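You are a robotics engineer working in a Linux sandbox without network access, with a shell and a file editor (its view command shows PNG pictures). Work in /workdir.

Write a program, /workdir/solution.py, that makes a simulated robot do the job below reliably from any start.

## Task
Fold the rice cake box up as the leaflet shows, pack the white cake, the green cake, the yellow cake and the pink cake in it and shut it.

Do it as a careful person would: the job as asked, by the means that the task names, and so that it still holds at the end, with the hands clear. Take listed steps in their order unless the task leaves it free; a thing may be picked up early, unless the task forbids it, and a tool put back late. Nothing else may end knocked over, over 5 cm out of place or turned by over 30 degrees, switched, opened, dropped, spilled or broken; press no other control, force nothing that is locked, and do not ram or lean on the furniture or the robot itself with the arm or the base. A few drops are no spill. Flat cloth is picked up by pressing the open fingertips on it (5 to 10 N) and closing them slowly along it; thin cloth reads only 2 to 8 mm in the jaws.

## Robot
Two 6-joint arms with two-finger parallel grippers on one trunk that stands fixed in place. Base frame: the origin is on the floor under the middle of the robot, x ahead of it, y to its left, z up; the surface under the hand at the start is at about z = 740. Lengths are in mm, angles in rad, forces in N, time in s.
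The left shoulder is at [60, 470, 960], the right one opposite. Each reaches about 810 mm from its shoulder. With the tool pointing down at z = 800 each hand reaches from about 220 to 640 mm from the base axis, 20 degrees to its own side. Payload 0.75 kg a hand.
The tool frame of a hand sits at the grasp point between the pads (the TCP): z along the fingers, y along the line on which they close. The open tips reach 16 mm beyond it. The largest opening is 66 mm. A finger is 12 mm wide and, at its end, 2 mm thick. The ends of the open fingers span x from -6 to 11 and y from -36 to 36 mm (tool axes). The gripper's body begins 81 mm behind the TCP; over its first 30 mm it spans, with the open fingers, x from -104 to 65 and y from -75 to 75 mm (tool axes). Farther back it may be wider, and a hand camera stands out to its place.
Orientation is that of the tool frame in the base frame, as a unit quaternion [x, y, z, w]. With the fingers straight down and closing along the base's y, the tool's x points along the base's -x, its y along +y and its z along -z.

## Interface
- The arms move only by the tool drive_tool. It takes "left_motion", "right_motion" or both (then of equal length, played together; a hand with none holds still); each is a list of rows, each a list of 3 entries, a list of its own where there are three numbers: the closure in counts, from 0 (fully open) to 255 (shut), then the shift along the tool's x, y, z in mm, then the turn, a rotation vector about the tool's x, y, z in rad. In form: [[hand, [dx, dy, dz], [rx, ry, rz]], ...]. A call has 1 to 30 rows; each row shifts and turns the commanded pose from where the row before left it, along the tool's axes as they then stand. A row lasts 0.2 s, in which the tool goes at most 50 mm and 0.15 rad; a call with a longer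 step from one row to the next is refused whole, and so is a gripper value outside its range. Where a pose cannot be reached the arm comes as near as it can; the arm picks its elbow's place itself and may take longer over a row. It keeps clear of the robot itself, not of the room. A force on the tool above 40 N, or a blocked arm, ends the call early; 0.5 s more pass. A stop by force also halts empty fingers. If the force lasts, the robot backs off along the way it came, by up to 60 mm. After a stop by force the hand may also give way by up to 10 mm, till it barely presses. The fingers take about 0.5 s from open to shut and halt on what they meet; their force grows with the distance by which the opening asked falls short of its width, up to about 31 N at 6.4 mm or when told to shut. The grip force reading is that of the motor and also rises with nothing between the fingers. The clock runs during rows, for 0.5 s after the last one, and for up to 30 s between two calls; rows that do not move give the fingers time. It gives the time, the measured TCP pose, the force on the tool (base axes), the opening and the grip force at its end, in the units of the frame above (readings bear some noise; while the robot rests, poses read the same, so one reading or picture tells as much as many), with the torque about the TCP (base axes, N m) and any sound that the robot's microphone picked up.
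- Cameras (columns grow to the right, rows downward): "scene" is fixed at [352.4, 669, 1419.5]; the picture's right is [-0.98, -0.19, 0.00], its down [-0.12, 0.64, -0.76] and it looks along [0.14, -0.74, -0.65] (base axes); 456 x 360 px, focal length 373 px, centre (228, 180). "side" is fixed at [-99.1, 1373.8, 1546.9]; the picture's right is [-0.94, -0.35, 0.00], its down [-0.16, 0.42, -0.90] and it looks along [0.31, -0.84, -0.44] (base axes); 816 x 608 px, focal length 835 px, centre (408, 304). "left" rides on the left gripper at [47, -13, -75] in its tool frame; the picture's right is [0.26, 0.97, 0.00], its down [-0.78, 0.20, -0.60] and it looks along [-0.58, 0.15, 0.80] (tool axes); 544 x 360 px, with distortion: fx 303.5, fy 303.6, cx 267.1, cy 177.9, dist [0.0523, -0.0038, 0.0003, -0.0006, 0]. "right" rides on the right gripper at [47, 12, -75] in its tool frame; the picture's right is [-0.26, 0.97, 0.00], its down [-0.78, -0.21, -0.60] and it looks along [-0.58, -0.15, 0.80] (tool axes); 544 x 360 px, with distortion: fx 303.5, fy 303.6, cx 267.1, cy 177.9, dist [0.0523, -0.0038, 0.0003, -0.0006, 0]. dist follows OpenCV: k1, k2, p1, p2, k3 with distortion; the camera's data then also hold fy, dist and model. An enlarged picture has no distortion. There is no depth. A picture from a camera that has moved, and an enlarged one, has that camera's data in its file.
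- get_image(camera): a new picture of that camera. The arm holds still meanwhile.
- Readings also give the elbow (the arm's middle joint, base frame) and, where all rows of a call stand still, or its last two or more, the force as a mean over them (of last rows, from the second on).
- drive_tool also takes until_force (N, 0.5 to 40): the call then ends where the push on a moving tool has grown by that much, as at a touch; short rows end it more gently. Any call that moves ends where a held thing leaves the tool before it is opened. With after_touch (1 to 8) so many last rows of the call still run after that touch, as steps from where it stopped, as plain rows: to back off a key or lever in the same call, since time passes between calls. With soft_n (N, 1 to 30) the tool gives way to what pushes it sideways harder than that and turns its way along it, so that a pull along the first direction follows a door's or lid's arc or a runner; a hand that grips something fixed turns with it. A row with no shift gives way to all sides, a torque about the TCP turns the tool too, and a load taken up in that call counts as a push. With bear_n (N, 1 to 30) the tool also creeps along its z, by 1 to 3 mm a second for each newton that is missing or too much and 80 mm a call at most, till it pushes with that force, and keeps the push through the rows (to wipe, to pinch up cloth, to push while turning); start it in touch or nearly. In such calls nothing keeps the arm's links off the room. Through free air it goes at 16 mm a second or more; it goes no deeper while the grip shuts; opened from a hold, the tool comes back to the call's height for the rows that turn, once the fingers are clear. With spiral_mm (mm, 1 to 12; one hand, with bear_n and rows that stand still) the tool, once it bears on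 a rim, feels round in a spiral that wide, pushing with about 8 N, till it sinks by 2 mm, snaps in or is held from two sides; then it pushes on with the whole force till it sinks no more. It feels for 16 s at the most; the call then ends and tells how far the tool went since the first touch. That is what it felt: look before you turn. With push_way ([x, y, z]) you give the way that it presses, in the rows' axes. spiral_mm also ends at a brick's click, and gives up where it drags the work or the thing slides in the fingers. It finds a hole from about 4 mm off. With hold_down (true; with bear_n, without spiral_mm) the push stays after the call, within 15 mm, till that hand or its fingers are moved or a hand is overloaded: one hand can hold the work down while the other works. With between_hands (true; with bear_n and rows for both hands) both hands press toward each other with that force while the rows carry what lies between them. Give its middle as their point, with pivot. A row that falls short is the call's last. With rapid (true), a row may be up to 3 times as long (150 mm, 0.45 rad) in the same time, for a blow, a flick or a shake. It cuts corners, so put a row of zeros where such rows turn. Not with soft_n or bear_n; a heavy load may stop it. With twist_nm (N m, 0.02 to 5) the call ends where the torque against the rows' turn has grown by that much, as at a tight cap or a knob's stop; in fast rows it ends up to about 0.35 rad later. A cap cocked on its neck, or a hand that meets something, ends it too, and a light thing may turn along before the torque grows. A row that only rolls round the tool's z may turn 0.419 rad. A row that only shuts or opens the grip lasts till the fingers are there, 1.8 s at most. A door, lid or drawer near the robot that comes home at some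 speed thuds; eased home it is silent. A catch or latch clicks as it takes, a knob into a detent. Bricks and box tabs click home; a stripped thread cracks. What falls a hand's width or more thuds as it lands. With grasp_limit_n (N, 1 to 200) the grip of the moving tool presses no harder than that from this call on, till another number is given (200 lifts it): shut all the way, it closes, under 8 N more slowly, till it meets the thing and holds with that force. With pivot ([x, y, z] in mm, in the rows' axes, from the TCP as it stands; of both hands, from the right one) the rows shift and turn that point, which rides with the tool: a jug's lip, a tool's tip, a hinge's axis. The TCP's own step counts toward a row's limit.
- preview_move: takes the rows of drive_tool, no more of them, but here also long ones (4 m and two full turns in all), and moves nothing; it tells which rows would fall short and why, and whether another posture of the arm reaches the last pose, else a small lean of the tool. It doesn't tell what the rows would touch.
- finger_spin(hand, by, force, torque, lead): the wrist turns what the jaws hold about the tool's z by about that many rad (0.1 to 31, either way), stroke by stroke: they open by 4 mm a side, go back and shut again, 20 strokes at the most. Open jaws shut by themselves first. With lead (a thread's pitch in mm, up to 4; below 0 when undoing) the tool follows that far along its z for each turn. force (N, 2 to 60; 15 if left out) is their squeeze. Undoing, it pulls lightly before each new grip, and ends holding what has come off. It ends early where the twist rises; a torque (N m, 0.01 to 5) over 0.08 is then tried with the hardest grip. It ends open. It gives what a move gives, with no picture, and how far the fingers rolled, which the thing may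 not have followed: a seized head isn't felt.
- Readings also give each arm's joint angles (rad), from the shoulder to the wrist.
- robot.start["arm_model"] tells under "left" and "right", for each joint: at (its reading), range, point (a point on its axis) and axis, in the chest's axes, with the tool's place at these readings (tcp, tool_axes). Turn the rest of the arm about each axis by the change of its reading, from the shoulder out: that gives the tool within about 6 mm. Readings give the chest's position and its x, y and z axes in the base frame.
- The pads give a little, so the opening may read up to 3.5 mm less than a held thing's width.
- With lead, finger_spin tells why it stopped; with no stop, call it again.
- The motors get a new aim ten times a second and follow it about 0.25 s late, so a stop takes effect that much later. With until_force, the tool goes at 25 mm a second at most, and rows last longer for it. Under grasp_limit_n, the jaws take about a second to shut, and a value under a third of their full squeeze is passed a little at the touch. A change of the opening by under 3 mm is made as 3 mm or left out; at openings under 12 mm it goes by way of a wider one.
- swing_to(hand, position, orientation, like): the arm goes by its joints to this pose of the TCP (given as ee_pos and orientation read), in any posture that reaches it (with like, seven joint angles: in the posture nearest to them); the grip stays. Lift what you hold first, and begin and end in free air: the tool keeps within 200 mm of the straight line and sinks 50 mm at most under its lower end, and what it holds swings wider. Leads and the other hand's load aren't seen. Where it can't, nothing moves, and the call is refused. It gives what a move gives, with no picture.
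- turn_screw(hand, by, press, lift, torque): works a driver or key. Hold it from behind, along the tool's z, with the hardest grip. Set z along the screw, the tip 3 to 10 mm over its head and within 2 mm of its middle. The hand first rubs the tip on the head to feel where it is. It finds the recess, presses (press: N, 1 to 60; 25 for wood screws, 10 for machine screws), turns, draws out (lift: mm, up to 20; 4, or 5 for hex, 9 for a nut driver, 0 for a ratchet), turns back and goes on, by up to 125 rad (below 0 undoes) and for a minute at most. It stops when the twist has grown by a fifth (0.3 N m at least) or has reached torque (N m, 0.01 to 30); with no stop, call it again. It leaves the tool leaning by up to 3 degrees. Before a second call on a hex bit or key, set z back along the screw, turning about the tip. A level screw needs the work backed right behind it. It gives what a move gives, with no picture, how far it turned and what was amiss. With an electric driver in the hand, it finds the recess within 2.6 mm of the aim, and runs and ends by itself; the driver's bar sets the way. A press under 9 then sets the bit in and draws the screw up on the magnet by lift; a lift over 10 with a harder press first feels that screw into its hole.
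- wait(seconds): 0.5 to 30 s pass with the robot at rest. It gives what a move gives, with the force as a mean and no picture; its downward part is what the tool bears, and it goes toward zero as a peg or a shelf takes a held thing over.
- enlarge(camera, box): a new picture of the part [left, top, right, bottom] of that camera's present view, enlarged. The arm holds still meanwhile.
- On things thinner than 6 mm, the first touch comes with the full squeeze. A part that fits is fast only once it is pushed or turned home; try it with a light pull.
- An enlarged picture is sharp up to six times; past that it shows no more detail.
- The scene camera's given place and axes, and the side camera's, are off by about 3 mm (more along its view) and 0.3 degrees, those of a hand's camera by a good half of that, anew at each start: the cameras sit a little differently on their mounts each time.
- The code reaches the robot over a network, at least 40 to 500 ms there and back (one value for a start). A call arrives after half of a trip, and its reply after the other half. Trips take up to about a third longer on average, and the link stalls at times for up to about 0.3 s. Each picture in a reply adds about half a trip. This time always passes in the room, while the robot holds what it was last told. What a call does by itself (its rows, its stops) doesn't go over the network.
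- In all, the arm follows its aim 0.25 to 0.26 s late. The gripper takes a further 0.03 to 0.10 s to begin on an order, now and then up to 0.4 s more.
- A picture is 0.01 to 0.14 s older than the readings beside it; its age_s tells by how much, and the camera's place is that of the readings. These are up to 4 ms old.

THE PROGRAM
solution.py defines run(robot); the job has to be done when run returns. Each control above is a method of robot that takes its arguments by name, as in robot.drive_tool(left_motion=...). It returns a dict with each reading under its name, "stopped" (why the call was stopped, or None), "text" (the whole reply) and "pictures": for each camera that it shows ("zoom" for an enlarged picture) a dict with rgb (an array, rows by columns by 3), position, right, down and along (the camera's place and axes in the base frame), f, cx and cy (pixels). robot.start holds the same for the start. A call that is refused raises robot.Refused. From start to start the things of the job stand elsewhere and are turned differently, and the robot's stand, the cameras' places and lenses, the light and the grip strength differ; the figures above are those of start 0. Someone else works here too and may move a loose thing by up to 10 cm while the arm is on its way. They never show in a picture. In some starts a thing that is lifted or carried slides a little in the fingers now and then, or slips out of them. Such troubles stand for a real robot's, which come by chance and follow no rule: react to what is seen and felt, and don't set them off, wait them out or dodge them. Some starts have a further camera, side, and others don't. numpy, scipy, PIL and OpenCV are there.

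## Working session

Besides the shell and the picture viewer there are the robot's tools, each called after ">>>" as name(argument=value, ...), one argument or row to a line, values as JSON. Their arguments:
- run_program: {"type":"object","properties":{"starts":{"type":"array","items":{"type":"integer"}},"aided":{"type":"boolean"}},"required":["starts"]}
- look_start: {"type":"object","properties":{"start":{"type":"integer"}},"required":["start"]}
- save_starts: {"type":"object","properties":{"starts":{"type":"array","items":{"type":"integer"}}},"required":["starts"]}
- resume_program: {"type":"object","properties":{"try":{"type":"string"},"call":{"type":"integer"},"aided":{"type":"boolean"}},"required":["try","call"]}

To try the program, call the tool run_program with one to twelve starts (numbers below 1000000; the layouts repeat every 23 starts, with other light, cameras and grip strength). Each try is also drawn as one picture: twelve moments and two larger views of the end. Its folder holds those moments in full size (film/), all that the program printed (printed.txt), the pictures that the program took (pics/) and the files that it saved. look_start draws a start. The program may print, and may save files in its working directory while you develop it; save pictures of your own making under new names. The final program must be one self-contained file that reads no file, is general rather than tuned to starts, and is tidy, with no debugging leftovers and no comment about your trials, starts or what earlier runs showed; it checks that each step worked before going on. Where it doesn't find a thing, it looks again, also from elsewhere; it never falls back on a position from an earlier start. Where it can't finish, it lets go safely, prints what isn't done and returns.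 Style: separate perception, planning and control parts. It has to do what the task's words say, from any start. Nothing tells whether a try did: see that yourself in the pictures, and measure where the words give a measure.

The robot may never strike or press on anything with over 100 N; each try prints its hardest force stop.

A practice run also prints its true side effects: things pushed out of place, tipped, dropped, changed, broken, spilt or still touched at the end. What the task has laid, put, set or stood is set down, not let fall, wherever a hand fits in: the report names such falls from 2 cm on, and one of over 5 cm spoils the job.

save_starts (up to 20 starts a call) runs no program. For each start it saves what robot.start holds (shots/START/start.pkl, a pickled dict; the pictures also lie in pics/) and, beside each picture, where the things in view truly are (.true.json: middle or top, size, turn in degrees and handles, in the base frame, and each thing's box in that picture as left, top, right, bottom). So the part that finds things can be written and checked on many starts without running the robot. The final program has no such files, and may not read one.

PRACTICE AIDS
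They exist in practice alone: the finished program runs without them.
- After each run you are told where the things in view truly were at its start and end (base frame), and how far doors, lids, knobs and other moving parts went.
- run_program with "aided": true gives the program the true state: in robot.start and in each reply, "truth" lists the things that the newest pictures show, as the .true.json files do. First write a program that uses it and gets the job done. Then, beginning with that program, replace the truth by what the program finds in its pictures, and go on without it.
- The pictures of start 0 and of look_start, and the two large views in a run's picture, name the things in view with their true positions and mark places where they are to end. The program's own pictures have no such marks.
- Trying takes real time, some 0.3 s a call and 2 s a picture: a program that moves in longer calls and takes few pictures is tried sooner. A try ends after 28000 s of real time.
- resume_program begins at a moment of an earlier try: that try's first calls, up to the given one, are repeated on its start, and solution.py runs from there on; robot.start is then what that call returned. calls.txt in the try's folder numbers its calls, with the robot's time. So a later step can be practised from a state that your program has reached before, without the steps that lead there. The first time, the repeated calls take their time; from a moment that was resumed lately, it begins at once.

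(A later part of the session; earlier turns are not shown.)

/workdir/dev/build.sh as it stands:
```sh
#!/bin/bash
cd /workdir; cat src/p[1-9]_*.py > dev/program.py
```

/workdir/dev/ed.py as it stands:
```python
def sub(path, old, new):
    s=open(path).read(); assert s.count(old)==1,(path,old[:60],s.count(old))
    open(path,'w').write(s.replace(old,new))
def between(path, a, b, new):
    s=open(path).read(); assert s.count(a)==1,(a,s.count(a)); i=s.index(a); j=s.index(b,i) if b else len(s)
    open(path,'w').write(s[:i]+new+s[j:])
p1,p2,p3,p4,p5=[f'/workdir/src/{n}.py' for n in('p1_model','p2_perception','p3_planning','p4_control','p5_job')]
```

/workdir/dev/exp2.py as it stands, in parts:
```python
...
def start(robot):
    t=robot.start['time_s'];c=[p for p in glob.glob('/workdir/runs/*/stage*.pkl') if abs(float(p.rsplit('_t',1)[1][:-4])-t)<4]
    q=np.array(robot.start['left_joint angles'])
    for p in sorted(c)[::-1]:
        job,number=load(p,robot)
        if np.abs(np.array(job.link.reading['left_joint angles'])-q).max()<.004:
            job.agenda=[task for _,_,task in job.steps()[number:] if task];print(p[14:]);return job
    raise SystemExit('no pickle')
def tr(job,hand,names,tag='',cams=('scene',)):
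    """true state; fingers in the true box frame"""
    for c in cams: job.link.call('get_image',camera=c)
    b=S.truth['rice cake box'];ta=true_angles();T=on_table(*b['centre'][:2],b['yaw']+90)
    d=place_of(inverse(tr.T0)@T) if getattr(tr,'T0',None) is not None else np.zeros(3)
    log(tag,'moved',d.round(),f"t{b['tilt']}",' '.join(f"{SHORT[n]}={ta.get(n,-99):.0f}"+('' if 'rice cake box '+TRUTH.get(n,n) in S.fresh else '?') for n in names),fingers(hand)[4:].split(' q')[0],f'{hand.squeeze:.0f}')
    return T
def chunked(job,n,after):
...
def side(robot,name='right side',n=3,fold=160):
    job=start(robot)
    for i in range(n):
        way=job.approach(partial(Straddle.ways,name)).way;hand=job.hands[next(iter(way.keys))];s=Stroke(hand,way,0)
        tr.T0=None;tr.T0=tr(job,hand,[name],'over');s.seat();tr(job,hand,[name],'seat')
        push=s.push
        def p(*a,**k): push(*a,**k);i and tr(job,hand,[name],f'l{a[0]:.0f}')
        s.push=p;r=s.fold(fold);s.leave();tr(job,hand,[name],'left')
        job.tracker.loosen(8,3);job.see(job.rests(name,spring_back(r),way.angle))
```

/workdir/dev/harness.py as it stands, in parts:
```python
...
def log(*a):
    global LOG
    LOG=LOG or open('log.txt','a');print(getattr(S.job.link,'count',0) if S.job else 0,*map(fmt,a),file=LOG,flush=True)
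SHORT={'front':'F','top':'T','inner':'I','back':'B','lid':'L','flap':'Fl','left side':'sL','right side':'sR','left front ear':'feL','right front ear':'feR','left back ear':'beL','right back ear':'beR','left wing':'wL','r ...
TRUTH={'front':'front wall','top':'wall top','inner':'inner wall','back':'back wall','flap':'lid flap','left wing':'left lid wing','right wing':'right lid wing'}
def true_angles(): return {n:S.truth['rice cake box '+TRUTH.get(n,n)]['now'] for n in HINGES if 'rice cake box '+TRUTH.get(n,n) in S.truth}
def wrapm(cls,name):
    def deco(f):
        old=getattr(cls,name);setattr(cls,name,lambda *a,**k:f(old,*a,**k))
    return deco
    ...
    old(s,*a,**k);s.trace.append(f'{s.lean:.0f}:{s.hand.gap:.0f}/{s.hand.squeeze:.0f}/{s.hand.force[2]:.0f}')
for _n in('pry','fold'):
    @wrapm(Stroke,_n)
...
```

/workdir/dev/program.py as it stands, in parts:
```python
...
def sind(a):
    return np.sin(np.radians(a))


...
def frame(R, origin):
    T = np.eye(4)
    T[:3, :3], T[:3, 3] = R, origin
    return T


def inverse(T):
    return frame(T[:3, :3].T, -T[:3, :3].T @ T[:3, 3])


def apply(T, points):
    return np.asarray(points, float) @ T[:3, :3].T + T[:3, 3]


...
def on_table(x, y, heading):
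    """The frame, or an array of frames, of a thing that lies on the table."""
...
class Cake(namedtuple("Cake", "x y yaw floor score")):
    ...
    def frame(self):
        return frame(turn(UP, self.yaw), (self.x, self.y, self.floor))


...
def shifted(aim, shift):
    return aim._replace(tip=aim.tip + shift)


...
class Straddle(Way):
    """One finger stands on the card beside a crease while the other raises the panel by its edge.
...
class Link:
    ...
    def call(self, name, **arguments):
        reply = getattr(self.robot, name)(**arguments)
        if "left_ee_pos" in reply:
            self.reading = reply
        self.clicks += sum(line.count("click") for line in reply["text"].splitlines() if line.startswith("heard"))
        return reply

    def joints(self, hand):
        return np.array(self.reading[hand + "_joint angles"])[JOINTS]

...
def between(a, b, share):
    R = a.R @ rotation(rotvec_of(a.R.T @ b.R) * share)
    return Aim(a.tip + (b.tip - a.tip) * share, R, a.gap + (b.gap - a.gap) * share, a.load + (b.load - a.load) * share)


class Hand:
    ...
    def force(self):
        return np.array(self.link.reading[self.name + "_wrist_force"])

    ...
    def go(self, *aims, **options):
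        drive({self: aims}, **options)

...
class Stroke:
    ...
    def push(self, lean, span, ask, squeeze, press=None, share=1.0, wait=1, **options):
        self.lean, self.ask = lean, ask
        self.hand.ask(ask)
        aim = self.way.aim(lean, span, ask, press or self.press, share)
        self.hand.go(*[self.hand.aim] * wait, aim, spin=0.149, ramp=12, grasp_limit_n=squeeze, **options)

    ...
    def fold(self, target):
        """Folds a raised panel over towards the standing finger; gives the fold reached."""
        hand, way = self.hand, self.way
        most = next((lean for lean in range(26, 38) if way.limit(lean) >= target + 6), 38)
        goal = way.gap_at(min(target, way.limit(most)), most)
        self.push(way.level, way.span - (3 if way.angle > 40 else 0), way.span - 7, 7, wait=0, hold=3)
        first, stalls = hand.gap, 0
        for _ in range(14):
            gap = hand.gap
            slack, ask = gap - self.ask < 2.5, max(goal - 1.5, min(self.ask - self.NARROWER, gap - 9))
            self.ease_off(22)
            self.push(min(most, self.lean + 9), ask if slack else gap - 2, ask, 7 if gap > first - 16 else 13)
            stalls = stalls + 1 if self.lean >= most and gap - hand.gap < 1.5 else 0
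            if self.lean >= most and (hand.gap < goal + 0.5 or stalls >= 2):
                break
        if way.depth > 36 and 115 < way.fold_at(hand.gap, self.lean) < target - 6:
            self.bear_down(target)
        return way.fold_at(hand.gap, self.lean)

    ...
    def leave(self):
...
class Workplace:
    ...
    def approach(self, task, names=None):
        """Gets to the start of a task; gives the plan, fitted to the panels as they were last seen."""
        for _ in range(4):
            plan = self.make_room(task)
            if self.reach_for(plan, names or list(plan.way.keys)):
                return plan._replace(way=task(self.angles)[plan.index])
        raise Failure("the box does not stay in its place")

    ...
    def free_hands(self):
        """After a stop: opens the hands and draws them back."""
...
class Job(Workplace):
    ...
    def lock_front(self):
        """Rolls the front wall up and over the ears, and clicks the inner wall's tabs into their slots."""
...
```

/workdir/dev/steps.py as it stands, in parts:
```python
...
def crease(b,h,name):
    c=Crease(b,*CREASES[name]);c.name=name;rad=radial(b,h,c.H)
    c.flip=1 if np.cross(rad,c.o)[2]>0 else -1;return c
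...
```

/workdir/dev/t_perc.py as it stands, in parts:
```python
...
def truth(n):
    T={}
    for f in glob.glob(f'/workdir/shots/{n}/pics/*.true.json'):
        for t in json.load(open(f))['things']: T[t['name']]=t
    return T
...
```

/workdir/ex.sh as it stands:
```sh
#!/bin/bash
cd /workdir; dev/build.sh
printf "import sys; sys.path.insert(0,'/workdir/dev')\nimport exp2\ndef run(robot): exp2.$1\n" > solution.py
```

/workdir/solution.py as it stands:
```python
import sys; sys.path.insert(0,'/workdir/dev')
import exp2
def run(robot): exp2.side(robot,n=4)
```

>>> resume_program(
  try="072_start39",
  call=208,
  aided=true,
)

```text
start 39: the program ran to its end; ended at 447 s after 105 calls; force stops 0; side effects: none; picture: runs/075_start39/film.png
truly, at the start (base frame, mm): rice cake box middle [370.0, 297.0, 741.0], turned -77.0 degrees; white cake middle [567.0, 4.0, 767.0], turned 169.0 degrees; rice cake box inside top [371.0, 297.0, 743.0], turned -77.0 degrees; green cake middle [472.0, 18.0, 767.0], turned 177.0 degrees; yellow cake middle [552.0, -91.0, 767.0], turned 165.0 degrees; pink cake middle [457.0, -77.0, 767.0], turned 173.0 degrees; rice cake box back wall middle [474.0, 320.0, 741.0], turned to -0.0 degrees (shut 90.0, open 0.0); rice cake box right side middle [394.0, 188.0, 741.0], turned to 0.0 degrees (shut 90.0, open 0.0); rice cake box right back ear middle [497.0, 211.0, 741.0], turned to 0.0 degrees (shut 90.0, open 0.0); rice cake box left side middle [346.0, 405.0, 741.0], turned to 0.0 degrees (shut 90.0, open 0.0); rice cake box front wall middle [266.0, 274.0, 741.0], turned to -0.0 degrees (shut 90.0, open 0.0); rice cake box left back ear middle [449.0, 428.0, 741.0], turned to 0.0 degrees (shut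 90.0, open 0.0); rice cake box wall top middle [239.0, 268.0, 741.0], turned to -0.0 degrees (shut 90.0, open 0.0); rice cake box right front ear middle [289.0, 165.0, 741.0], turned to -0.0 degrees (shut 90.0, open 0.0); rice cake box lid middle [572.0, 342.0, 741.0], turned to 0.0 degrees (shut 90.0, open 0.0); rice cake box left front ear middle [241.0, 382.0, 741.0], turned to -0.0 degrees (shut 90.0, open 0.0)
truly, at the end (base frame, mm): rice cake box middle [399.0, 385.0, 741.0], turned -70.0 degrees; white cake middle [567.0, 4.0, 767.0], turned 169.0 degrees; rice cake box inside top [400.0, 385.0, 743.0], turned -70.0 degrees; green cake middle [472.0, 18.0, 767.0], turned 177.0 degrees; yellow cake middle [552.0, -91.0, 767.0], turned 165.0 degrees; pink cake middle [457.0, -77.0, 767.0], turned 173.0 degrees; rice cake box right side middle [431.0, 295.0, 764.0], turned to 68.5 degrees (shut 90.0, open 0.0); rice cake box right back ear middle [529.0, 335.0, 766.0], turned to 9.3 degrees (shut 90.0, open 0.0); rice cake box right front ear middle [330.0, 258.0, 764.0], turned to -0.9 degrees (shut 90.0, open 0.0); rice cake box back wall middle [498.0, 421.0, 741.0], turned to -0.0 degrees (shut 90.0, open 0.0); rice cake box front wall middle [299.0, 348.0, 742.0], turned to 0.4 degrees (shut 90.0, open 0.0); rice cake box wall top middle [272.0, 339.0, 742.0], turned to 0.1 degrees (shut 90.0, open 0.0); rice cake box right lid wing middle [631.0, 362.0, 742.0], turned to 0.3 degrees (shut 90.0, open 0.0); rice cake box left side middle [368.0, 469.0, 766.0], turned to 83.9 degrees (shut 90.0, open 0.0); rice cake box inner wall middle [247.0, 330.0, 742.0], turned to -0.0 degrees (shut 90.0, open 0.0); rice cake box left back ear middle [467.0, 506.0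, 766.0], turned to -3.8 degrees (shut 90.0, open 0.0)
truly, parts that move: rice cake box back wall turns from 90 (shut) to 0 (open) degrees: -0 at the start, -6.5 to 0.1 on the way, -0 at the end; rice cake box right side turns from 90 (shut) to 0 (open) degrees: 0 at the start, 0 to 127.8 on the way, 68.5 at the end; rice cake box right back ear turns from 90 (shut) to 0 (open) degrees: 0 at the start, 0 to 17.1 on the way, 9.3 at the end; rice cake box left side turns from 90 (shut) to 0 (open) degrees: 0 at the start, 0 to 84.1 on the way, 83.9 at the end; rice cake box front wall turns from 90 (shut) to 0 (open) degrees: -0 at the start, -0 to 1.6 on the way, 0.4 at the end; rice cake box left back ear turns from 90 (shut) to 0 (open) degrees: 0 at the start, -4 to 0 on the way, -3.8 at the end; rice cake box wall top turns from 90 (shut) to 0 (open) degrees: -0 at the start, -0 to 0.5 on the way, 0.1 at the end; rice cake box right front ear turns from 90 (shut) to 0 (open) degrees: -0 at the start, -0.9 to 0.6 on the way, -0.9 at the end
072_start39/stage06_c208_t345.1.pkl
```

```bash
cd /workdir; cut -c1-190 runs/$(ls runs | tail -1)/log.txt | grep -v "over\|reach\|seated"
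```

```text
211 look lr 309/376 [424 297 26.9] err[2.0 -1.0 -0.0] sL=85(84) feL=-13 beL=-4(-4) sR=9(11) beR=17(17)
216 seat moved [0.0 0.0 0.0] t0 sR=11 [5.6 -76 2.4] [6.1 -140 -0.5] gap 63.8 F [-2.1 7.1 27.9] 0
223 fold 79 -3:58/8/22 6:57/6/16 15:56/8/13 24:52/5/15 33:51/5/15 38:49/6/16 38:49/6/18
226 left moved [1.0 4.0 -1.0] t0 sR=25 [7.6 -81 76] [7.2 -146 74] gap 65.0 F [0.1 0.2 -2.9] 0
228 look lr 342/414,342/414 [423 301 25.8] err[2.0 -1.0 -0.0] sR=23(25)
231 look lr 310/380 [423 301 25.8] err[2.0 -1.0 -0.0]
236 seat moved [0.0 0.0 -0.0] t0 sR=25 [3.1 -72 2.5] [4.0 -136 -0.4] gap 64.2 F [-1.8 2.6 24.6] 0
238 l-3 moved [0.0 -1.0 -0.0] t0 sR=25 [3.3 -72 2.5] [4.1 -130 0.1] gap 57.3 F [-0.3 -0.2 14.8] 8
240 l6 moved [0.0 -1.0 -0.0] t0 sR=38 [3.1 -72 2.2] [3.8 -127 8.2] gap 55.5 F [3.0 -7.0 12.7] 8
242 l15 moved [1.0 -0.0 -0.0] t0 sR=50 [3.4 -72 3.4] [2.7 -123 16.6] gap 53.0 F [1.8 -8.9 13.2] 6
244 l24 moved [0.0 0.0 -1.0] t0 sR=62 [2.7 -72 3.2] [0.3 -117 22.4] gap 49.0 F [0.9 -6.7 11.5] 6
246 l33 moved [0.0 1.0 -1.0] t0 sR=74 [3.3 -73 4.2] [-0.1 -111 28.2] gap 45.1 F [3.2 -8.6 12.4] 5
248 l38 moved [0.0 1.0 -1.0] t0 sR=81 [4.6 -74 4.8] [1.0 -108 31] gap 43.0 F [-0.9 -3.7 22.4] 4
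249 STOP stopped in row 2 (left hand): the held thing left the tool; the commanded pose is now the measured one [[0.0, 0.0, 2.0], [-0.0, 1.0, -1.0]]
251 l38 moved [0.0 1.0 -1.0] t0 sR=95 [3.3 -75 4.4] [1.0 -100 22.7] gap 31.0 F [0.7 0.2 10.7] 1
253 l38 moved [-0.0 4.0 -1.0] t0 sR=101 [2.7 -79 5.3] [0.9 -96 18.0] gap 21.1 F [-1.3 -0.5 19.9] 2
254 STOP stopped in row 2 (left hand): the held thing left the tool; the commanded pose is now the measured one [[-1.0, 1.0, 2.0], [-0.0, 0.0, 1.0]]
256 l38 moved [-0.0 4.0 -1.0] t1 sR=111 [2.8 -79 6.2] [1.9 -89 13.1] gap 11.5 F [-1.2 -3.2 20.1] 1
258 l38 moved [1.0 4.0 -1.0] t2 sR=116 [2.7 -79 5.8] [2.1 -85 10.3] gap 7.5 F [-0.1 -1.6 22.2] 2
258 fold 144 -3:57/8/15 6:56/8/13 15:53/6/13 24:49/6/12 33:45/5/12 38:43/4/22 38:31/1/11 38:21/2/20 38:12/1/20 38:8/2/22
261 left moved [1.0 3.0 -1.0] t0 sR=64 [-1.4 -91 85] [-1.6 -155 83] gap 63.7 F [0.4 0.6 -2.5] 0
263 look lr 370/454,338/447 [424 305 25.4] err[3.0 -0.0 0.0] sR=64(64) beR=-2(15)
266 look lr 366/442 [424 305 25.4] err[3.0 -0.0 0.0] beR=-2(15)
271 seat moved [0.0 0.0 0.0] t0 sR=64 [4.4 -46 2.2] [5.1 -110 2.3] gap 64.2 F [-0.2 3.2 22.7] 2
273 l0 moved [1.0 -0.0 0.0] t0 sR=69 [4.1 -46 2.1] [4.8 -102 2.6] gap 55.5 F [2.5 -2.3 11.6] 1
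275 l9 moved [1.0 -0.0 0.0] t0 sR=87 [3.6 -47 2.2] [3.2 -93 9.1] gap 46.7 F [3.3 -6.3 7.5] 0
277 l18 moved [1.0 -0.0 0.0] t1 sR=106 [3.9 -47 3.6] [2.3 -85 15.2] gap 39.4 F [2.6 -6.6 10.8] 7
279 l27 moved [1.0 7.0 -1.0] t1 sR=110 [2.8 -49 4.7] [1.0 -76 18.1] gap 30.2 F [2.6 -7.2 8.3] 3
281 l36 moved [1.0 14.0 -1.0] t1 sR=118 [2.1 -51 5.6] [0.5 -68 17.9] gap 21.6 F [-2.2 -3.2 22.6] 0
283 l38 moved [1.0 17.0 -2.0] t0 sR=128 [1.1 -51 3.5] [0.2 -62 12.4] gap 14.7 F [-0.5 -4.8 19.0] 1
283 fold 162 0:56/1/12 9:47/0/8 18:39/7/11 27:30/3/8 36:22/0/23 38:15/1/19
286 left moved [7.0 39 -1.0] t0 sR=69 [5.8 -59 77] [5.7 -123 77] gap 64.3 F [-0.4 0.4 -3.7] 0
288 look lr 348/452,304/433,306/450,345/448 [414 342 24.2] err[3.0 -1.0 0.0] sR=70(69) feR=-3(-1) beR=-3(9)
291 look lr 358/437 [413 342 24.1] err[2.0 -1.0 0.0] beR=-3(9)
296 seat moved [0.0 0.0 -0.0] t0 sR=69 [5.3 -42 1.9] [5.8 -106 2.2] gap 64.5 F [-0.1 1.2 22.0] 1
298 l0 moved [1.0 -0.0 -0.0] t0 sR=74 [5.5 -43 2.8] [6.2 -98 3.7] gap 55.0 F [3.2 -2.4 11.2] 0
300 l9 moved [0.0 0.0 -0.0] t0 sR=92 [5.0 -42 2.7] [4.8 -88 9.7] gap 46.2 F [4.1 -6.9 6.8] 1
302 l18 moved [-1.0 4.0 -1.0] t0 sR=109 [3.1 -41 3.5] [1.7 -79 15.4] gap 39.8 F [3.6 -6.1 9.4] 6
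304 l26 moved [-1.0 9.0 -2.0] t1 sR=114 [2.4 -43 4.4] [0.9 -72 17.7] gap 31.8 F [0.9 -2.9 11.4] 4
306 l26 moved [0.0 17.0 -3.0] t0 sR=108 [1.3 -45 4.2] [0.2 -67 14.6] gap 24.3 F [0.4 -6.9 12.2] 0
308 l26 moved [-0.0 19.0 -2.0] t0 sR=113 [1.1 -45 4.3] [0.1 -64 13.1] gap 20.6 F [2.8 -8.4 10.9] 3
308 fold 161 0:55/0/11 9:46/1/7 18:40/6/9 26:32/4/11 26:24/0/12 26:21/3/11
311 left moved [6.0 43 -4.0] t0 sR=68 [6.6 -55 76] [6.8 -120 76] gap 64.6 F [-0.1 0.1 -3.3] 0
313 look lr 347/440,307/435,313/448,346/440 [401 383 20.1] err[2.0 -2.0 0.0] beR=-3(9)
```

```bash
cd /workdir/dev; PYTHONPATH=. python3 /tmp/e.py && cd .. && ./ex.sh "side(robot,n=4)" && echo ok; cat > /workdir/e.sh <<'E'
#!/bin/bash
# edits from stdin
cd /workdir/dev; (echo "from ed import *"; cat) | PYTHONPATH=. python3 - && ./build.sh && python3 -m py_compile program.py && echo edited
E
chmod +x /workdir/e.sh
```

```text
ok
```

>>> resume_program(
  try="072_start39",
  call=208,
  aided=true,
)

```text
start 39: the program crashed; ended at 391 s after 43 calls; force stops 1, the hardest at 40 N; side effects: cake box is still touched; cake box right side is still touched; picture: runs/076_start39/film.png
truly, at the start (base frame, mm): rice cake box middle [370.0, 297.0, 741.0], turned -77.0 degrees; white cake middle [567.0, 4.0, 767.0], turned 169.0 degrees; rice cake box inside top [371.0, 297.0, 743.0], turned -77.0 degrees; green cake middle [472.0, 18.0, 767.0], turned 177.0 degrees; yellow cake middle [552.0, -91.0, 767.0], turned 165.0 degrees; pink cake middle [457.0, -77.0, 767.0], turned 173.0 degrees; rice cake box back wall middle [474.0, 320.0, 741.0], turned to -0.0 degrees (shut 90.0, open 0.0); rice cake box right side middle [394.0, 188.0, 741.0], turned to 0.0 degrees (shut 90.0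, open 0.0); rice cake box right back ear middle [497.0, 211.0, 741.0], turned to 0.0 degrees (shut 90.0, open 0.0); rice cake box left side middle [346.0, 405.0, 741.0], turned to 0.0 degrees (shut 90.0, open 0.0); rice cake box front wall middle [266.0, 274.0, 741.0], turned to -0.0 degrees (shut 90.0, open 0.0); rice cake box left back ear middle [449.0, 428.0, 741.0], turned to 0.0 degrees (shut 90.0, open 0.0); rice cake box wall top middle [239.0, 268.0, 741.0], turned to -0.0 degrees (shut 90.0, open 0.0); rice cake box right front ear middle [289.0, 165.0, 741.0], turned to -0.0 degrees (shut 90.0, open 0.0); rice cake box lid middle [572.0, 342.0, 741.0], turned to 0.0 degrees (shut 90.0, open 0.0); rice cake box left front ear middle [241.0, 382.0, 741.0], turned to -0.0 degrees (shut 90.0, open 0.0)
truly, at the end (base frame, mm): rice cake box middle [420.0, 303.0, 741.0], turned -65.0 degrees; white cake middle [567.0, 4.0, 767.0], turned 169.0 degrees; rice cake box inside top [422.0, 304.0, 743.0], turned -65.0 degrees; green cake middle [472.0, 18.0, 767.0], turned 177.0 degrees; yellow cake middle [552.0, -91.0, 767.0], turned 165.0 degrees; pink cake middle [457.0, -77.0, 767.0], turned 173.0 degrees; rice cake box right side middle [452.0, 236.0, 763.0], turned to 120.6 degrees (shut 90.0, open 0.0); rice cake box right back ear middle [547.0, 282.0, 762.0], turned to 1.6 degrees (shut 90.0, open 0.0); rice cake box right front ear middle [355.0, 190.0, 763.0], turned to -1.3 degrees (shut 90.0, open 0.0); rice cake box back wall middle [516.0, 349.0, 742.0], turned to 0.1 degrees (shut 90.0, open 0.0); rice cake box front wall middle [324.0, 257.0, 742.0], turned to 1.0 degrees (shut 90.0, open 0.0); rice cake box wall top middle [299.0, 245.0, 742.0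], turned to 0.1 degrees (shut 90.0, open 0.0); rice cake box left side middle [382.0, 383.0, 766.0], turned to 84.1 degrees (shut 90.0, open 0.0); rice cake box inner wall middle [274.0, 234.0, 743.0], turned to 0.2 degrees (shut 90.0, open 0.0); rice cake box left back ear middle [477.0, 430.0, 766.0], turned to -4.0 degrees (shut 90.0, open 0.0); rice cake box left front ear middle [283.0, 342.0, 765.0], turned to -10.5 degrees (shut 90.0, open 0.0)
truly, parts that move: rice cake box back wall turns from 90 (shut) to 0 (open) degrees: -0 at the start, -4.7 to 0.2 on the way, 0.1 at the end; rice cake box right side turns from 90 (shut) to 0 (open) degrees: 0 at the start, 0 to 120.6 on the way, 120.6 at the end; rice cake box right back ear turns from 90 (shut) to 0 (open) degrees: 0 at the start, 0 to 17.1 on the way, 1.6 at the end; rice cake box left side turns from 90 (shut) to 0 (open) degrees: 0 at the start, 0 to 84.1 on the way, 84.1 at the end; rice cake box front wall turns from 90 (shut) to 0 (open) degrees: -0 at the start, -0 to 1.1 on the way, 1 at the end; rice cake box left back ear turns from 90 (shut) to 0 (open) degrees: 0 at the start, -4 to 0 on the way, -4 at the end; rice cake box wall top turns from 90 (shut) to 0 (open) degrees: -0 at the start, -0 to 0.5 on the way, 0.1 at the end; rice cake box right front ear turns from 90 (shut) to 0 (open) degrees: -0 at the start, -1.3 to 0.6 on the way, -1.3 at the end
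072_start39/stage06_c208_t345.1.pkl
Traceback (most recent call last):
  File "solution.py", line 3, in run
    def run(robot): exp2.side(robot,n=4)
                    ~~~~~~~~~^^^^^^^^^^^
  File "/workdir/dev/exp2.py", line 39, in side
    s.push=p;r=s.fold(fold);s.leave();tr(job,hand,[name],'left')
               ~~~~~~^^^^^^
  File "/workdir/dev/harness.py", line 23, in <lambda>
    old=getattr(cls,name);setattr(cls,name,lambda *a,**k:f(old,*a,**k))
                                                         ~^^^^^^^^^^^^
  File "/workdir/dev/harness.py", line 90, in _
    r=old(s,*a);log(_n,f'{r:.0f}',' '.join(s.trace));return r
  File "/workdir/dev/program.py", line 1610, in fold
    self.push(min(most, self.lean + 9), ask if slack else gap - 2, ask, 7 if gap > first - 16 else 13)
    ~~~~~~~~~^^^^^^^^^^^^^^^^^^^^^^^^^^^^^^^^^^^^^^^^^^^^^^^^^^^^^^^^^^^^^^^^^^^^^^^^^^^^^^^^^^^^^^^^^
  File "/workdir/dev/exp2.py", line 38, in p
    def p(*a,**k): push(*a,**k);i and tr(job,hand,[name],f'l{a[0]:.0f}')
                   ~~~~^^^^^^^^
  File "/workdir/dev/harness.py", line 23, in <lambda>
    old=getattr(cls,name);setattr(cls,name,lambda *a,**k:f(old,*a,**k))
                                                         ~^^^^^^^^^^^^
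  File "/workdir/dev/harness.py", line 86, in _
    old(s,*a,**k);s.trace.append(f'{s.lean:.0f}:{s.hand.gap:.0f}/{s.hand.squeeze:.0f}/{s.hand.force[2]:.0f}')
    ~~~^^^^^^^^^^
  File "/workdir/dev/program.py", line 1578, in push
    self.hand.go(*[self.hand.aim] * wait, aim, spin=0.149, ramp=12, grasp_limit_n=squeeze, **options)
    ~~~~~~~~~~~~^^^^^^^^^^^^^^^^^^^^^^^^^^^^^^^^^^^^^^^^^^^^^^^^^^^^^^^^^^^^^^^^^^^^^^^^^^^^^^^^^^^^^
  File "/workdir/dev/program.py", line 1472, in go
    drive({self: aims}, **options)
    ~~~~~^^^^^^^^^^^^^^^^^^^^^^^^^
  File "/workdir/dev/program.py", line 1542, in drive
    raise Stopped(stop)
program.Stopped: stopped in row 2 (left hand): the force on the tool passed its limit at 40 N (the readings are from after the stop); the commanded pose is now the measured one
```

```bash
cd /workdir; cut -c1-190 runs/$(ls runs | tail -1)/log.txt | grep -v "over\|reach\|seated\|look"
```

```text
216 seat moved [0.0 0.0 0.0] t0 sR=11 [6.3 -74 2.0] [7.2 -138 -0.9] gap 64.3 F [2.4 0.3 28.6] 0
223 fold 76 -3:60/5/30 6:59/7/22 15:56/9/15 24:53/7/20 33:52/9/24 38:51/5/19 38:51/5/25
226 left moved [0.0 3.0 -1.0] t0 sR=27 [5.5 -78 74] [5.4 -144 70] gap 65.8 F [0.2 0.1 -3.0] 0
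236 seat moved [0.0 0.0 -0.0] t0 sR=27 [5.8 -69 2.6] [6.3 -135 -0.0] gap 65.9 F [3.4 -2.1 27.1] 1
238 l-3 moved [0.0 0.0 -0.0] t0 sR=27 [5.9 -69 2.4] [6.6 -128 -0.2] gap 59.5 F [3.2 -2.0 27.7] 8
240 l6 moved [0.0 0.0 -0.0] t0 sR=39 [5.7 -70 3.0] [6.3 -127 9.4] gap 57.4 F [3.2 -3.6 19.3] 6
242 l15 moved [0.0 0.0 -0.0] t0 sR=52 [6.1 -69 2.7] [5.9 -121 16.2] gap 53.4 F [2.4 -9.3 20.0] 9
244 l24 moved [0.0 0.0 -0.0] t0 sR=66 [6.0 -69 2.9] [3.6 -115 22.0] gap 49.6 F [3.2 -9.1 23.4] 4
246 l33 moved [0.0 0.0 -0.0] t0 sR=85 [6.2 -70 4.3] [3.0 -105 26.0] gap 41.4 F [1.9 -5.1 22.3] 0
248 l38 moved [0.0 0.0 -0.0] t0 sR=101 [6.1 -70 4.4] [3.0 -96 23.3] gap 32.0 F [1.2 -3.8 27.3] 0
250 l38 moved [0.0 1.0 -0.0] t1 sR=110 [6.4 -71 6.1] [4.2 -90 20.5] gap 24.3 F [-0.4 -5.5 20.2] 0
251 STOP stopped in row 2 (left hand): the force on the tool passed its limit at 40 N (the readings are from after the stop); the commanded pose is now the mea [[-0.0, 0.0, 2.0], [-0.0, -0.0
```

```bash
cd /workdir; cat >> dev/exp2.py <<'E'
def probe(robot,name='right side'):
    job=start(robot)
    way=job.approach(partial(Straddle.ways,name)).way;hand=job.hands[next(iter(way.keys))];way.depth=70
    def say(tag):
        T=inverse(hand.frame)@hand.tool;a=apply(T,[0,-hand.flip*hand.gap/2,16]);log(tag,'A',a[1:],'F',(hand.frame[:3,:3].T@hand.force)[1:],'dq',((hand.link.joints('left')-hand.servo.q)*1000).round())
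    for lean in(0,20,38):
        hand.go(shifted(way.aim(lean,24,24),30*UP),learn=.8);hand.go(shifted(way.aim(lean,24,24),12*UP),step=15,learn=.8);say(f'{lean} air')
        for z,p in((0,0),(0,8),(0,14),(0,22),(0,30),(0,22),(0,14),(0,5),(0,0)):
            hand.go(shifted(way.aim(lean,24,24,p),z*UP),step=4,ramp=4,hold=2);say(f'{lean} p{p}')
    hand.go(shifted(way.aim(38,24,24),40*UP))
E
./ex.sh "probe(robot)"
```

```text
(no output)
```

>>> resume_program(
  try="072_start39",
  call=208,
)

```text
start 39: the program ran to its end; ended at 398 s after 37 calls; force stops 0; side effects: none; picture: runs/077_start39/film.png
truly, at the start (base frame, mm): rice cake box middle [370.0, 297.0, 741.0], turned -77.0 degrees; white cake middle [567.0, 4.0, 767.0], turned 169.0 degrees; rice cake box inside top [371.0, 297.0, 743.0], turned -77.0 degrees; green cake middle [472.0, 18.0, 767.0], turned 177.0 degrees; yellow cake middle [552.0, -91.0, 767.0], turned 165.0 degrees; pink cake middle [457.0, -77.0, 767.0], turned 173.0 degrees; rice cake box back wall middle [474.0, 320.0, 741.0], turned to -0.0 degrees (shut 90.0, open 0.0); rice cake box right side middle [394.0, 188.0, 741.0], turned to 0.0 degrees (shut 90.0, open 0.0); rice cake box right back ear middle [497.0, 211.0, 741.0], turned to 0.0 degrees (shut 90.0, open 0.0); rice cake box left side middle [346.0, 405.0, 741.0], turned to 0.0 degrees (shut 90.0, open 0.0); rice cake box front wall middle [266.0, 274.0, 741.0], turned to -0.0 degrees (shut 90.0, open 0.0); rice cake box left back ear middle [449.0, 428.0, 741.0], turned to 0.0 degrees (shut 90.0, open 0.0); rice cake box wall top middle [239.0, 268.0, 741.0], turned to -0.0 degrees (shut 90.0, open 0.0); rice cake box right front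 ear middle [289.0, 165.0, 741.0], turned to -0.0 degrees (shut 90.0, open 0.0); rice cake box lid middle [572.0, 342.0, 741.0], turned to 0.0 degrees (shut 90.0, open 0.0); rice cake box left front ear middle [241.0, 382.0, 741.0], turned to -0.0 degrees (shut 90.0, open 0.0)
truly, at the end (base frame, mm): rice cake box middle [422.0, 297.0, 741.0], turned -63.0 degrees; white cake middle [567.0, 4.0, 767.0], turned 169.0 degrees; rice cake box inside top [424.0, 298.0, 743.0], turned -63.0 degrees; green cake middle [472.0, 18.0, 767.0], turned 177.0 degrees; yellow cake middle [552.0, -91.0, 767.0], turned 165.0 degrees; pink cake middle [457.0, -77.0, 767.0], turned 173.0 degrees; rice cake box right side middle [472.0, 199.0, 746.0], turned to 10.8 degrees (shut 90.0, open 0.0); rice cake box left side middle [380.0, 380.0, 765.0], turned to 74.5 degrees (shut 90.0, open 0.0); rice cake box back wall middle [517.0, 345.0, 742.0], turned to 0.0 degrees (shut 90.0, open 0.0); rice cake box front wall middle [327.0, 249.0, 741.0], turned to -0.0 degrees (shut 90.0, open 0.0); rice cake box right back ear middle [565.0, 247.0, 754.0], turned to 17.1 degrees (shut 90.0, open 0.0); rice cake box wall top middle [302.0, 237.0, 742.0], turned to 0.5 degrees (shut 90.0, open 0.0); rice cake box left back ear middle [473.0, 430.0, 765.0], turned to -4.0 degrees (shut 90.0, open 0.0); rice cake box right front ear middle [376.0, 150.0, 746.0], turned to 0.6 degrees (shut 90.0, open 0.0); rice cake box left front ear middle [282.0, 337.0, 764.0], turned to -10.5 degrees (shut 90.0, open 0.0); rice cake box inner wall middle [278.0, 224.0, 742.0], turned to -0.0 degrees (shut 90.0, open 0.0)
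truly, parts that move: rice cake box back wall turns from 90 (shut) to 0 (open) degrees: -0 at the start, -0 to 0.1 on the way, 0 at the end; rice cake box right side turns from 90 (shut) to 0 (open) degrees: 0 at the start, 0 to 10.8 on the way, 10.8 at the end; rice cake box right back ear turns from 90 (shut) to 0 (open) degrees: 0 at the start, 0 to 17.1 on the way, 17.1 at the end; rice cake box left side turns from 90 (shut) to 0 (open) degrees: 0 at the start, 0 to 84.1 on the way, 74.5 at the end; rice cake box front wall turns from 90 (shut) to 0 (open) degrees: -0 at the start, -0 to -0 on the way, -0 at the end; rice cake box left back ear turns from 90 (shut) to 0 (open) degrees: 0 at the start, -4 to 0 on the way, -4 at the end; rice cake box wall top turns from 90 (shut) to 0 (open) degrees: -0 at the start, -0 to 0.5 on the way, 0.5 at the end; rice cake box right front ear turns from 90 (shut) to 0 (open) degrees: -0 at the start, -0 to 0.6 on the way, 0.6 at the end
072_start39/stage06_c208_t345.1.pkl
```

```bash
cd /workdir; cut -c1-190 runs/$(ls runs | tail -1)/log.txt | grep -v "over\|reach\|seated\|look" | sed 's/\.0//g'
```

```text
213 0 air A [-15 15.8] F [-1.3 1.4] dq [-9 -2 1 1 -2 -7]
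214 0 p0 A [-16.4 2.9] F [-1.1 3.1] dq [-4 -0 0 1 -4 -0]
215 0 p8 A [-16.1 2.5] F [-0.5 10] dq [-4 1 0 -1 -4 -0]
216 0 p14 A [-15.9 2.1] F [-3.3 11.7] dq [-5 -0 4 4 -9 -2]
217 0 p22 A [-15.7 2.1] F [0.4 16.2] dq [-5 -0 4 4 -7 -2]
218 0 p30 A [-15.8 2.1] F [1.3 23.1] dq [-5 -0 4 6 -7 -2]
219 0 p22 A [-15.9 2.1] F [-0.1 16.1] dq [-5 -0 4 6 -7 -2]
220 0 p14 A [-16.1 2.5] F [-0.1 9.6] dq [-5 -0 2 6 -4 -2]
221 0 p5 A [-15.8 2.5] F [-3.6 3.7] dq [-5 -0 2 4 -4 -2]
222 0 p0 A [-14.9 2.6] F [0.4 -1.2] dq [-4 -0 2 2 1 -2]
224 20 air A [-17 15.2] F [-1.6 3] dq [1 -1 3 8 -1 -5]
225 20 p0 A [-15.7 3.6] F [3.2 6.4] dq [-1 -3 3 3 5 1]
226 20 p8 A [-15.6 3.1] F [1.3 12.7] dq [-1 -1 1 -5 9 -4]
227 20 p14 A [-15.5 3.1] F [-1.4 11.4] dq [3 -1 -2 -31 10 4]
228 20 p22 A [-15.9 3.1] F [-3.8 14.8] dq [5 -1 -2 -35 10 1]
229 20 p30 A [-15.3 2.8] F [-5.7 25.5] dq [6 -1 -2 -51 9 6]
230 20 p22 A [-15.3 2.8] F [-1.1 21] dq [6 -1 -2 -45 10 1]
231 20 p14 A [-15.3 2.9] F [1.3 14.8] dq [5 -1 -2 -37 10 6]
232 20 p5 A [-15.1 3.1] F [0.6 5.6] dq [1 -1 -2 -23 12 13]
233 20 p0 A [-16.3 3.6] F [-0.8 -0.3] dq [-1 -1 -2 -5 7 3]
235 38 air A [-16.1 16] F [1.8 2.2] dq [-7 -0 -3 -8 7 7]
236 38 p0 A [-16.9 4.4] F [0.7 2.9] dq [-7 0 -8 1 -2 2]
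237 38 p8 A [-17.2 4] F [1.9 10.1] dq [-3 0 -13 -25 -11 -0]
238 38 p14 A [-17.4 4] F [-3 10.3] dq [2 -2 -17 -55 -19 9]
239 38 p22 A [-17.4 3.8] F [-3.9 20.4] dq [7 -4 -17 -64 -30 2]
240 38 p30 A [-17 3.3] F [-6.4 25.5] dq [11 -5 -20 -90 -42 7]
241 38 p22 A [-17.5 4.2] F [-2.3 21.4] dq [11 -7 -20 -81 -39 7]
242 38 p14 A [-17.3 3.9] F [-2.2 11] dq [6 -4 -15 -50 -26 -0]
243 38 p5 A [-17.2 4.4] F [1.8 4.7] dq [2 -4 -13 -32 -19 9]
244 38 p0 A [-20.6 6.7] F [1.5 2.4] dq [2 -4 -13 -6 -4 -0]
```

```bash
cd /workdir; ./e.sh <<'E'
sub(p4,'''    def regulate(self, most):''','''    def follow(self, lean, span, squeeze):
        """A push on a panel that gives way freely: arm and fingers move in step."""
        self.lean, self.ask, start = lean, span, self.hand.aim
        aim = self.way.aim(lean, span, span, self.press)
        self.hand.go(*[between(start, aim, share) for share in (1 / 3, 2 / 3, 1)], ramp=12, grasp_limit_n=squeeze)

    def regulate(self, most):''')
sub(p4,'''            self.push(min(most, self.lean + 9), ask if slack else gap - 2, ask, 7 if gap > first - 16 else 13)
''','''            lean, squeeze = min(most, self.lean + 9), 7 if gap > first - 16 else 13
            if slack:
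                self.follow(lean, ask, squeeze)
            else:
                self.push(lean, gap - 2, ask, squeeze)
''')
sub(p4,'min(self.ask - self.NARROWER, gap - 9))','min(self.ask - self.NARROWER, gap - 10))')
sub('harness.py','''for _n in('pry','fold'):''','''@wrapm(Stroke,'follow')
def _(old,s,*a,**k):
    old(s,*a,**k);s.trace.append(f'{s.lean:.0f}={s.hand.gap:.0f}/{s.hand.squeeze:.0f}/{s.hand.force[2]:.0f}')
for _n in('pry','fold'):''')
sub('exp2.py','''        push=s.push
        def p(*a,**k): push(*a,**k);i and tr(job,hand,[name],f'l{a[0]:.0f}')
        s.push=p;r=s.fold(fold);s.leave();''','''        def w(f):
            def p(*a,**k): f(*a,**k);i and a[0]>20 and tr(job,hand,[name],f'l{a[0]:.0f}')
            return p
        s.push=w(s.push);s.follow=w(s.follow)
        try: r=s.fold(fold);s.leave()
        except Stopped: job.free_hands();r=120
        ''')
E
./ex.sh "side(robot,n=4)"
```

```text
edited
```

>>> resume_program(
  try="072_start39",
  call=208,
  aided=true,
)

```text
start 39: the program ran to its end; ended at 446 s after 96 calls; force stops 1, the hardest at 40 N; side effects: none; picture: runs/078_start39/film.png
truly, at the start (base frame, mm): rice cake box middle [370.0, 297.0, 741.0], turned -77.0 degrees; white cake middle [567.0, 4.0, 767.0], turned 169.0 degrees; rice cake box inside top [371.0, 297.0, 743.0], turned -77.0 degrees; green cake middle [472.0, 18.0, 767.0], turned 177.0 degrees; yellow cake middle [552.0, -91.0, 767.0], turned 165.0 degrees; pink cake middle [457.0, -77.0, 767.0], turned 173.0 degrees; rice cake box back wall middle [474.0, 320.0, 741.0], turned to -0.0 degrees (shut 90.0, open 0.0); rice cake box right side middle [394.0, 188.0, 741.0], turned to 0.0 degrees (shut 90.0, open 0.0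); rice cake box right back ear middle [497.0, 211.0, 741.0], turned to 0.0 degrees (shut 90.0, open 0.0); rice cake box left side middle [346.0, 405.0, 741.0], turned to 0.0 degrees (shut 90.0, open 0.0); rice cake box front wall middle [266.0, 274.0, 741.0], turned to -0.0 degrees (shut 90.0, open 0.0); rice cake box left back ear middle [449.0, 428.0, 741.0], turned to 0.0 degrees (shut 90.0, open 0.0); rice cake box wall top middle [239.0, 268.0, 741.0], turned to -0.0 degrees (shut 90.0, open 0.0); rice cake box right front ear middle [289.0, 165.0, 741.0], turned to -0.0 degrees (shut 90.0, open 0.0); rice cake box lid middle [572.0, 342.0, 741.0], turned to 0.0 degrees (shut 90.0, open 0.0); rice cake box left front ear middle [241.0, 382.0, 741.0], turned to -0.0 degrees (shut 90.0, open 0.0)
truly, at the end (base frame, mm): rice cake box middle [409.0, 340.0, 741.0], turned -68.0 degrees; white cake middle [567.0, 4.0, 767.0], turned 169.0 degrees; rice cake box inside top [410.0, 341.0, 743.0], turned -68.0 degrees; green cake middle [472.0, 18.0, 767.0], turned 177.0 degrees; yellow cake middle [552.0, -91.0, 767.0], turned 165.0 degrees; pink cake middle [457.0, -77.0, 767.0], turned 173.0 degrees; rice cake box right side middle [442.0, 257.0, 766.0], turned to 84.1 degrees (shut 90.0, open 0.0); rice cake box right back ear middle [540.0, 296.0, 766.0], turned to -1.2 degrees (shut 90.0, open 0.0); rice cake box right front ear middle [343.0, 215.0, 766.0], turned to -4.9 degrees (shut 90.0, open 0.0); rice cake box back wall middle [507.0, 380.0, 742.0], turned to 0.2 degrees (shut 90.0, open 0.0); rice cake box front wall middle [310.0, 300.0, 742.0], turned to 0.6 degrees (shut 90.0, open 0.0); rice cake box wall top middle [284.0, 290.0, 742.0], turned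 to 0.1 degrees (shut 90.0, open 0.0); rice cake box left side middle [376.0, 423.0, 766.0], turned to 83.9 degrees (shut 90.0, open 0.0); rice cake box inner wall middle [259.0, 280.0, 742.0], turned to 0.3 degrees (shut 90.0, open 0.0); rice cake box left back ear middle [473.0, 464.0, 766.0], turned to -3.9 degrees (shut 90.0, open 0.0); rice cake box right lid wing middle [642.0, 325.0, 742.0], turned to 0.3 degrees (shut 90.0, open 0.0)
truly, parts that move: rice cake box back wall turns from 90 (shut) to 0 (open) degrees: -0 at the start, -3.2 to 0.4 on the way, 0.2 at the end; rice cake box right side turns from 90 (shut) to 0 (open) degrees: 0 at the start, 0 to 146.5 on the way, 84.1 at the end; rice cake box right back ear turns from 90 (shut) to 0 (open) degrees: 0 at the start, -23.2 to 17.1 on the way, -1.2 at the end; rice cake box left side turns from 90 (shut) to 0 (open) degrees: 0 at the start, 0 to 84.1 on the way, 83.9 at the end; rice cake box front wall turns from 90 (shut) to 0 (open) degrees: -0 at the start, -0 to 0.9 on the way, 0.6 at the end; rice cake box left back ear turns from 90 (shut) to 0 (open) degrees: 0 at the start, -4 to 0 on the way, -3.9 at the end; rice cake box wall top turns from 90 (shut) to 0 (open) degrees: -0 at the start, -0 to 0.5 on the way, 0.1 at the end; rice cake box right front ear turns from 90 (shut) to 0 (open) degrees: -0 at the start, -22.2 to 0.6 on the way, -4.9 at the end
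072_start39/stage06_c208_t345.1.pkl
```

```bash
cd /workdir; cut -c1-190 runs/$(ls runs | tail -1)/log.txt | grep -v "over\|reach\|seat\|look" | sed 's/\.0//g'
```

```text
224 fold 76 -3:59/9/30 6:59/6/22 15:57/8/18 24:56/5/24 33:53/8/18 38:51/8/19 38:51/8/22 38:51/8/24
227 left moved [0 1 0] t0 sR=29 [6.8 -76 76] [6.7 -142 72] gap 65.9 F [0.2 -0 -2.6] 0
242 l24 moved [-0 -1 0] t0 sR=69 [5.6 -69 3] [3.7 -113 21.5] gap 47.8 F [2.2 -6.4 23.5] 5
244 l33 moved [-0 -1 0] t0 sR=90 [5.7 -70 4] [2.8 -103 24.1] gap 38.6 F [0.4 1 23.8] 0
246 l38 moved [-0 -1 0] t1 sR=106 [5.6 -70 4.8] [3.3 -93 21.2] gap 27.8 F [-2 -3.3 23.3] 0
247 STOP stopped in row 3 (left hand): the held thing left the tool; the commanded pose is now the measured one [[-0, 1, 3], [-0, -0, -0]]
249 l38 moved [-0 1 0] t0 sR=117 [6.3 -70 4.2] [5.2 -84 15.1] gap 18.2 F [1.5 0.8 15.6] 0
251 l38 moved [-0 1 0] t0 sR=128 [5.3 -73 4.4] [4.5 -81 10.3] gap 9.9 F [1.7 -2.6 16] 5
251 fold 145 -3:58/8/29 6:56/7/20 15:53/5/19 24:48/5/24 33:39/0/24 38=28/0/23 38=18/0/16 38=10/5/16
254 left moved [-1 0 0] t0 sR=68 [-0.4 -88 85] [-0.7 -154 83] gap 65.9 F [1 -0.4 -2.8] 0
268 STOP stopped in row 4 (left hand): the force on the tool passed its limit at 40 N (the readings are from after the stop); the commanded pose is now the mea [[-0, -1, 1], [-0, -0.
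272 left moved [7 37 -5] t0 sR=68 [4.2 -18.9 76] [0.6 -63 97] gap 48.6 F [3.1 -3.6 -2.2] 0
287 l26 moved [-0 -1 0] t1 sR=118 [3.7 -42 4.1] [0.8 -78 21.3] gap 40.8 F [0.5 -1.1 26.4] 6
289 l26 moved [-0 -1 0] t1 sR=119 [3.2 -41 3.9] [0.5 -77 20.7] gap 39.7 F [-0.2 -0.8 19.9] 5
291 l26 moved [-0 -1 0] t0 sR=136 [3.6 -42 3.2] [1.7 -72 17.2] gap 33.1 F [-1.7 -0.5 20.1] 7
293 l26 moved [-1 0 0] t0 sR=141 [2.5 -46 4.5] [1.1 -69 15.3] gap 25.4 F [0.9 -5.8 18.3] 7
295 l26 moved [-1 1 0] t0 sR=144 [3.5 -48 6.1] [1.8 -68 15.4] gap 21.9 F [3.4 -8.8 20.3] 8
297 l26 moved [-1 1 0] t0 sR=145 [3.3 -47 5.4] [1.4 -67 14.8] gap 22.1 F [1.9 -8.3 20.4] 8
299 l26 moved [-1 1 0] t0 sR=146 [3.5 -47 5.3] [1.6 -67 14.7] gap 22.1 F [3.2 -10.3 23.3] 8
299 fold 158 0:55/4/24 9=47/2/17 18=43/7/21 26:41/6/26 26:40/5/20 26:33/7/20 26:25/7/18 26:22/8/20 26:22/8/20 26:22/8/23
302 left moved [0 5 0] t0 sR=84 [4.9 -52 78] [4.8 -118 78] gap 65.8 F [0.4 0.1 -3.2] 0
```

```bash
cd /workdir; ./e.sh <<'E'
sub(p3,'''        stand = self.crease.hinge - self.depth * self.crease.out + CARD / 2 * UP
''','''        stand = self.crease.hinge - self.depth * self.crease.out + (CARD / 2 + 2.6 * sind(max(lean, 0))) * UP
''')
sub(p4,'''        self.press = max(FIRM + 1, self.press + np.clip(min(most, self.wanted) - self.hand.force[2], -6, 3))
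''','''        change = np.clip(min(most, self.wanted) - self.hand.force[2], -6, 2)
        self.press = np.clip(self.press + change, FIRM + 1, self.wanted + 2)
''')
sub(p4,'self.regulate(22)','self.regulate(20)')
E
cat >> dev/exp2.py <<'E'
def front(robot,n=3):
    job=start(robot);left,right=job.hands.values();names=['front','top','inner','right side','right front ear','left front ear']
    def show(tag=''):
        job.link.call('get_image',camera='scene');job.link.call('get_image',camera='right');ta=true_angles();b=S.truth['rice cake box']
        T=inverse(on_table(*b['centre'][:2],b['yaw']+90))@frame(np.eye(3),show.err)@right.tool
        log(tag,f"t{b['tilt']}",' '.join(f"{SHORT[n]}={ta.get(n,-99):.0f}"+('' if 'rice cake box '+TRUTH.get(n,n) in S.fresh else '?') for n in names),
            *[apply(T,[0,s*right.gap/2,16])[[0,2]].round() for s in(1,-1)],(right.frame[:3,:3].T@right.force)[[0,2]].round())
    curl=job.curl_front;tuck=job.tuck_front;plain=job.link.robot
    def c(way):
        b=S.truth['rice cake box'];show.err=np.r_[b['centre'][:2]-job.tracker.box[:2,3],0]
        chunked(job,n,show);curl(way);job.link.robot=plain;show('curled')
    def t(way):
        b=S.truth['rice cake box'];show.err=np.r_[b['centre'][:2]-job.tracker.box[:2,3],0]
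        chunked(job,n,show);tuck(way);job.link.robot=plain;show('tucked');raise SystemExit
    job.curl_front=c;job.tuck_front=t;job.lock_front()
E
./ex.sh "front(robot)"
```

```text
edited
```

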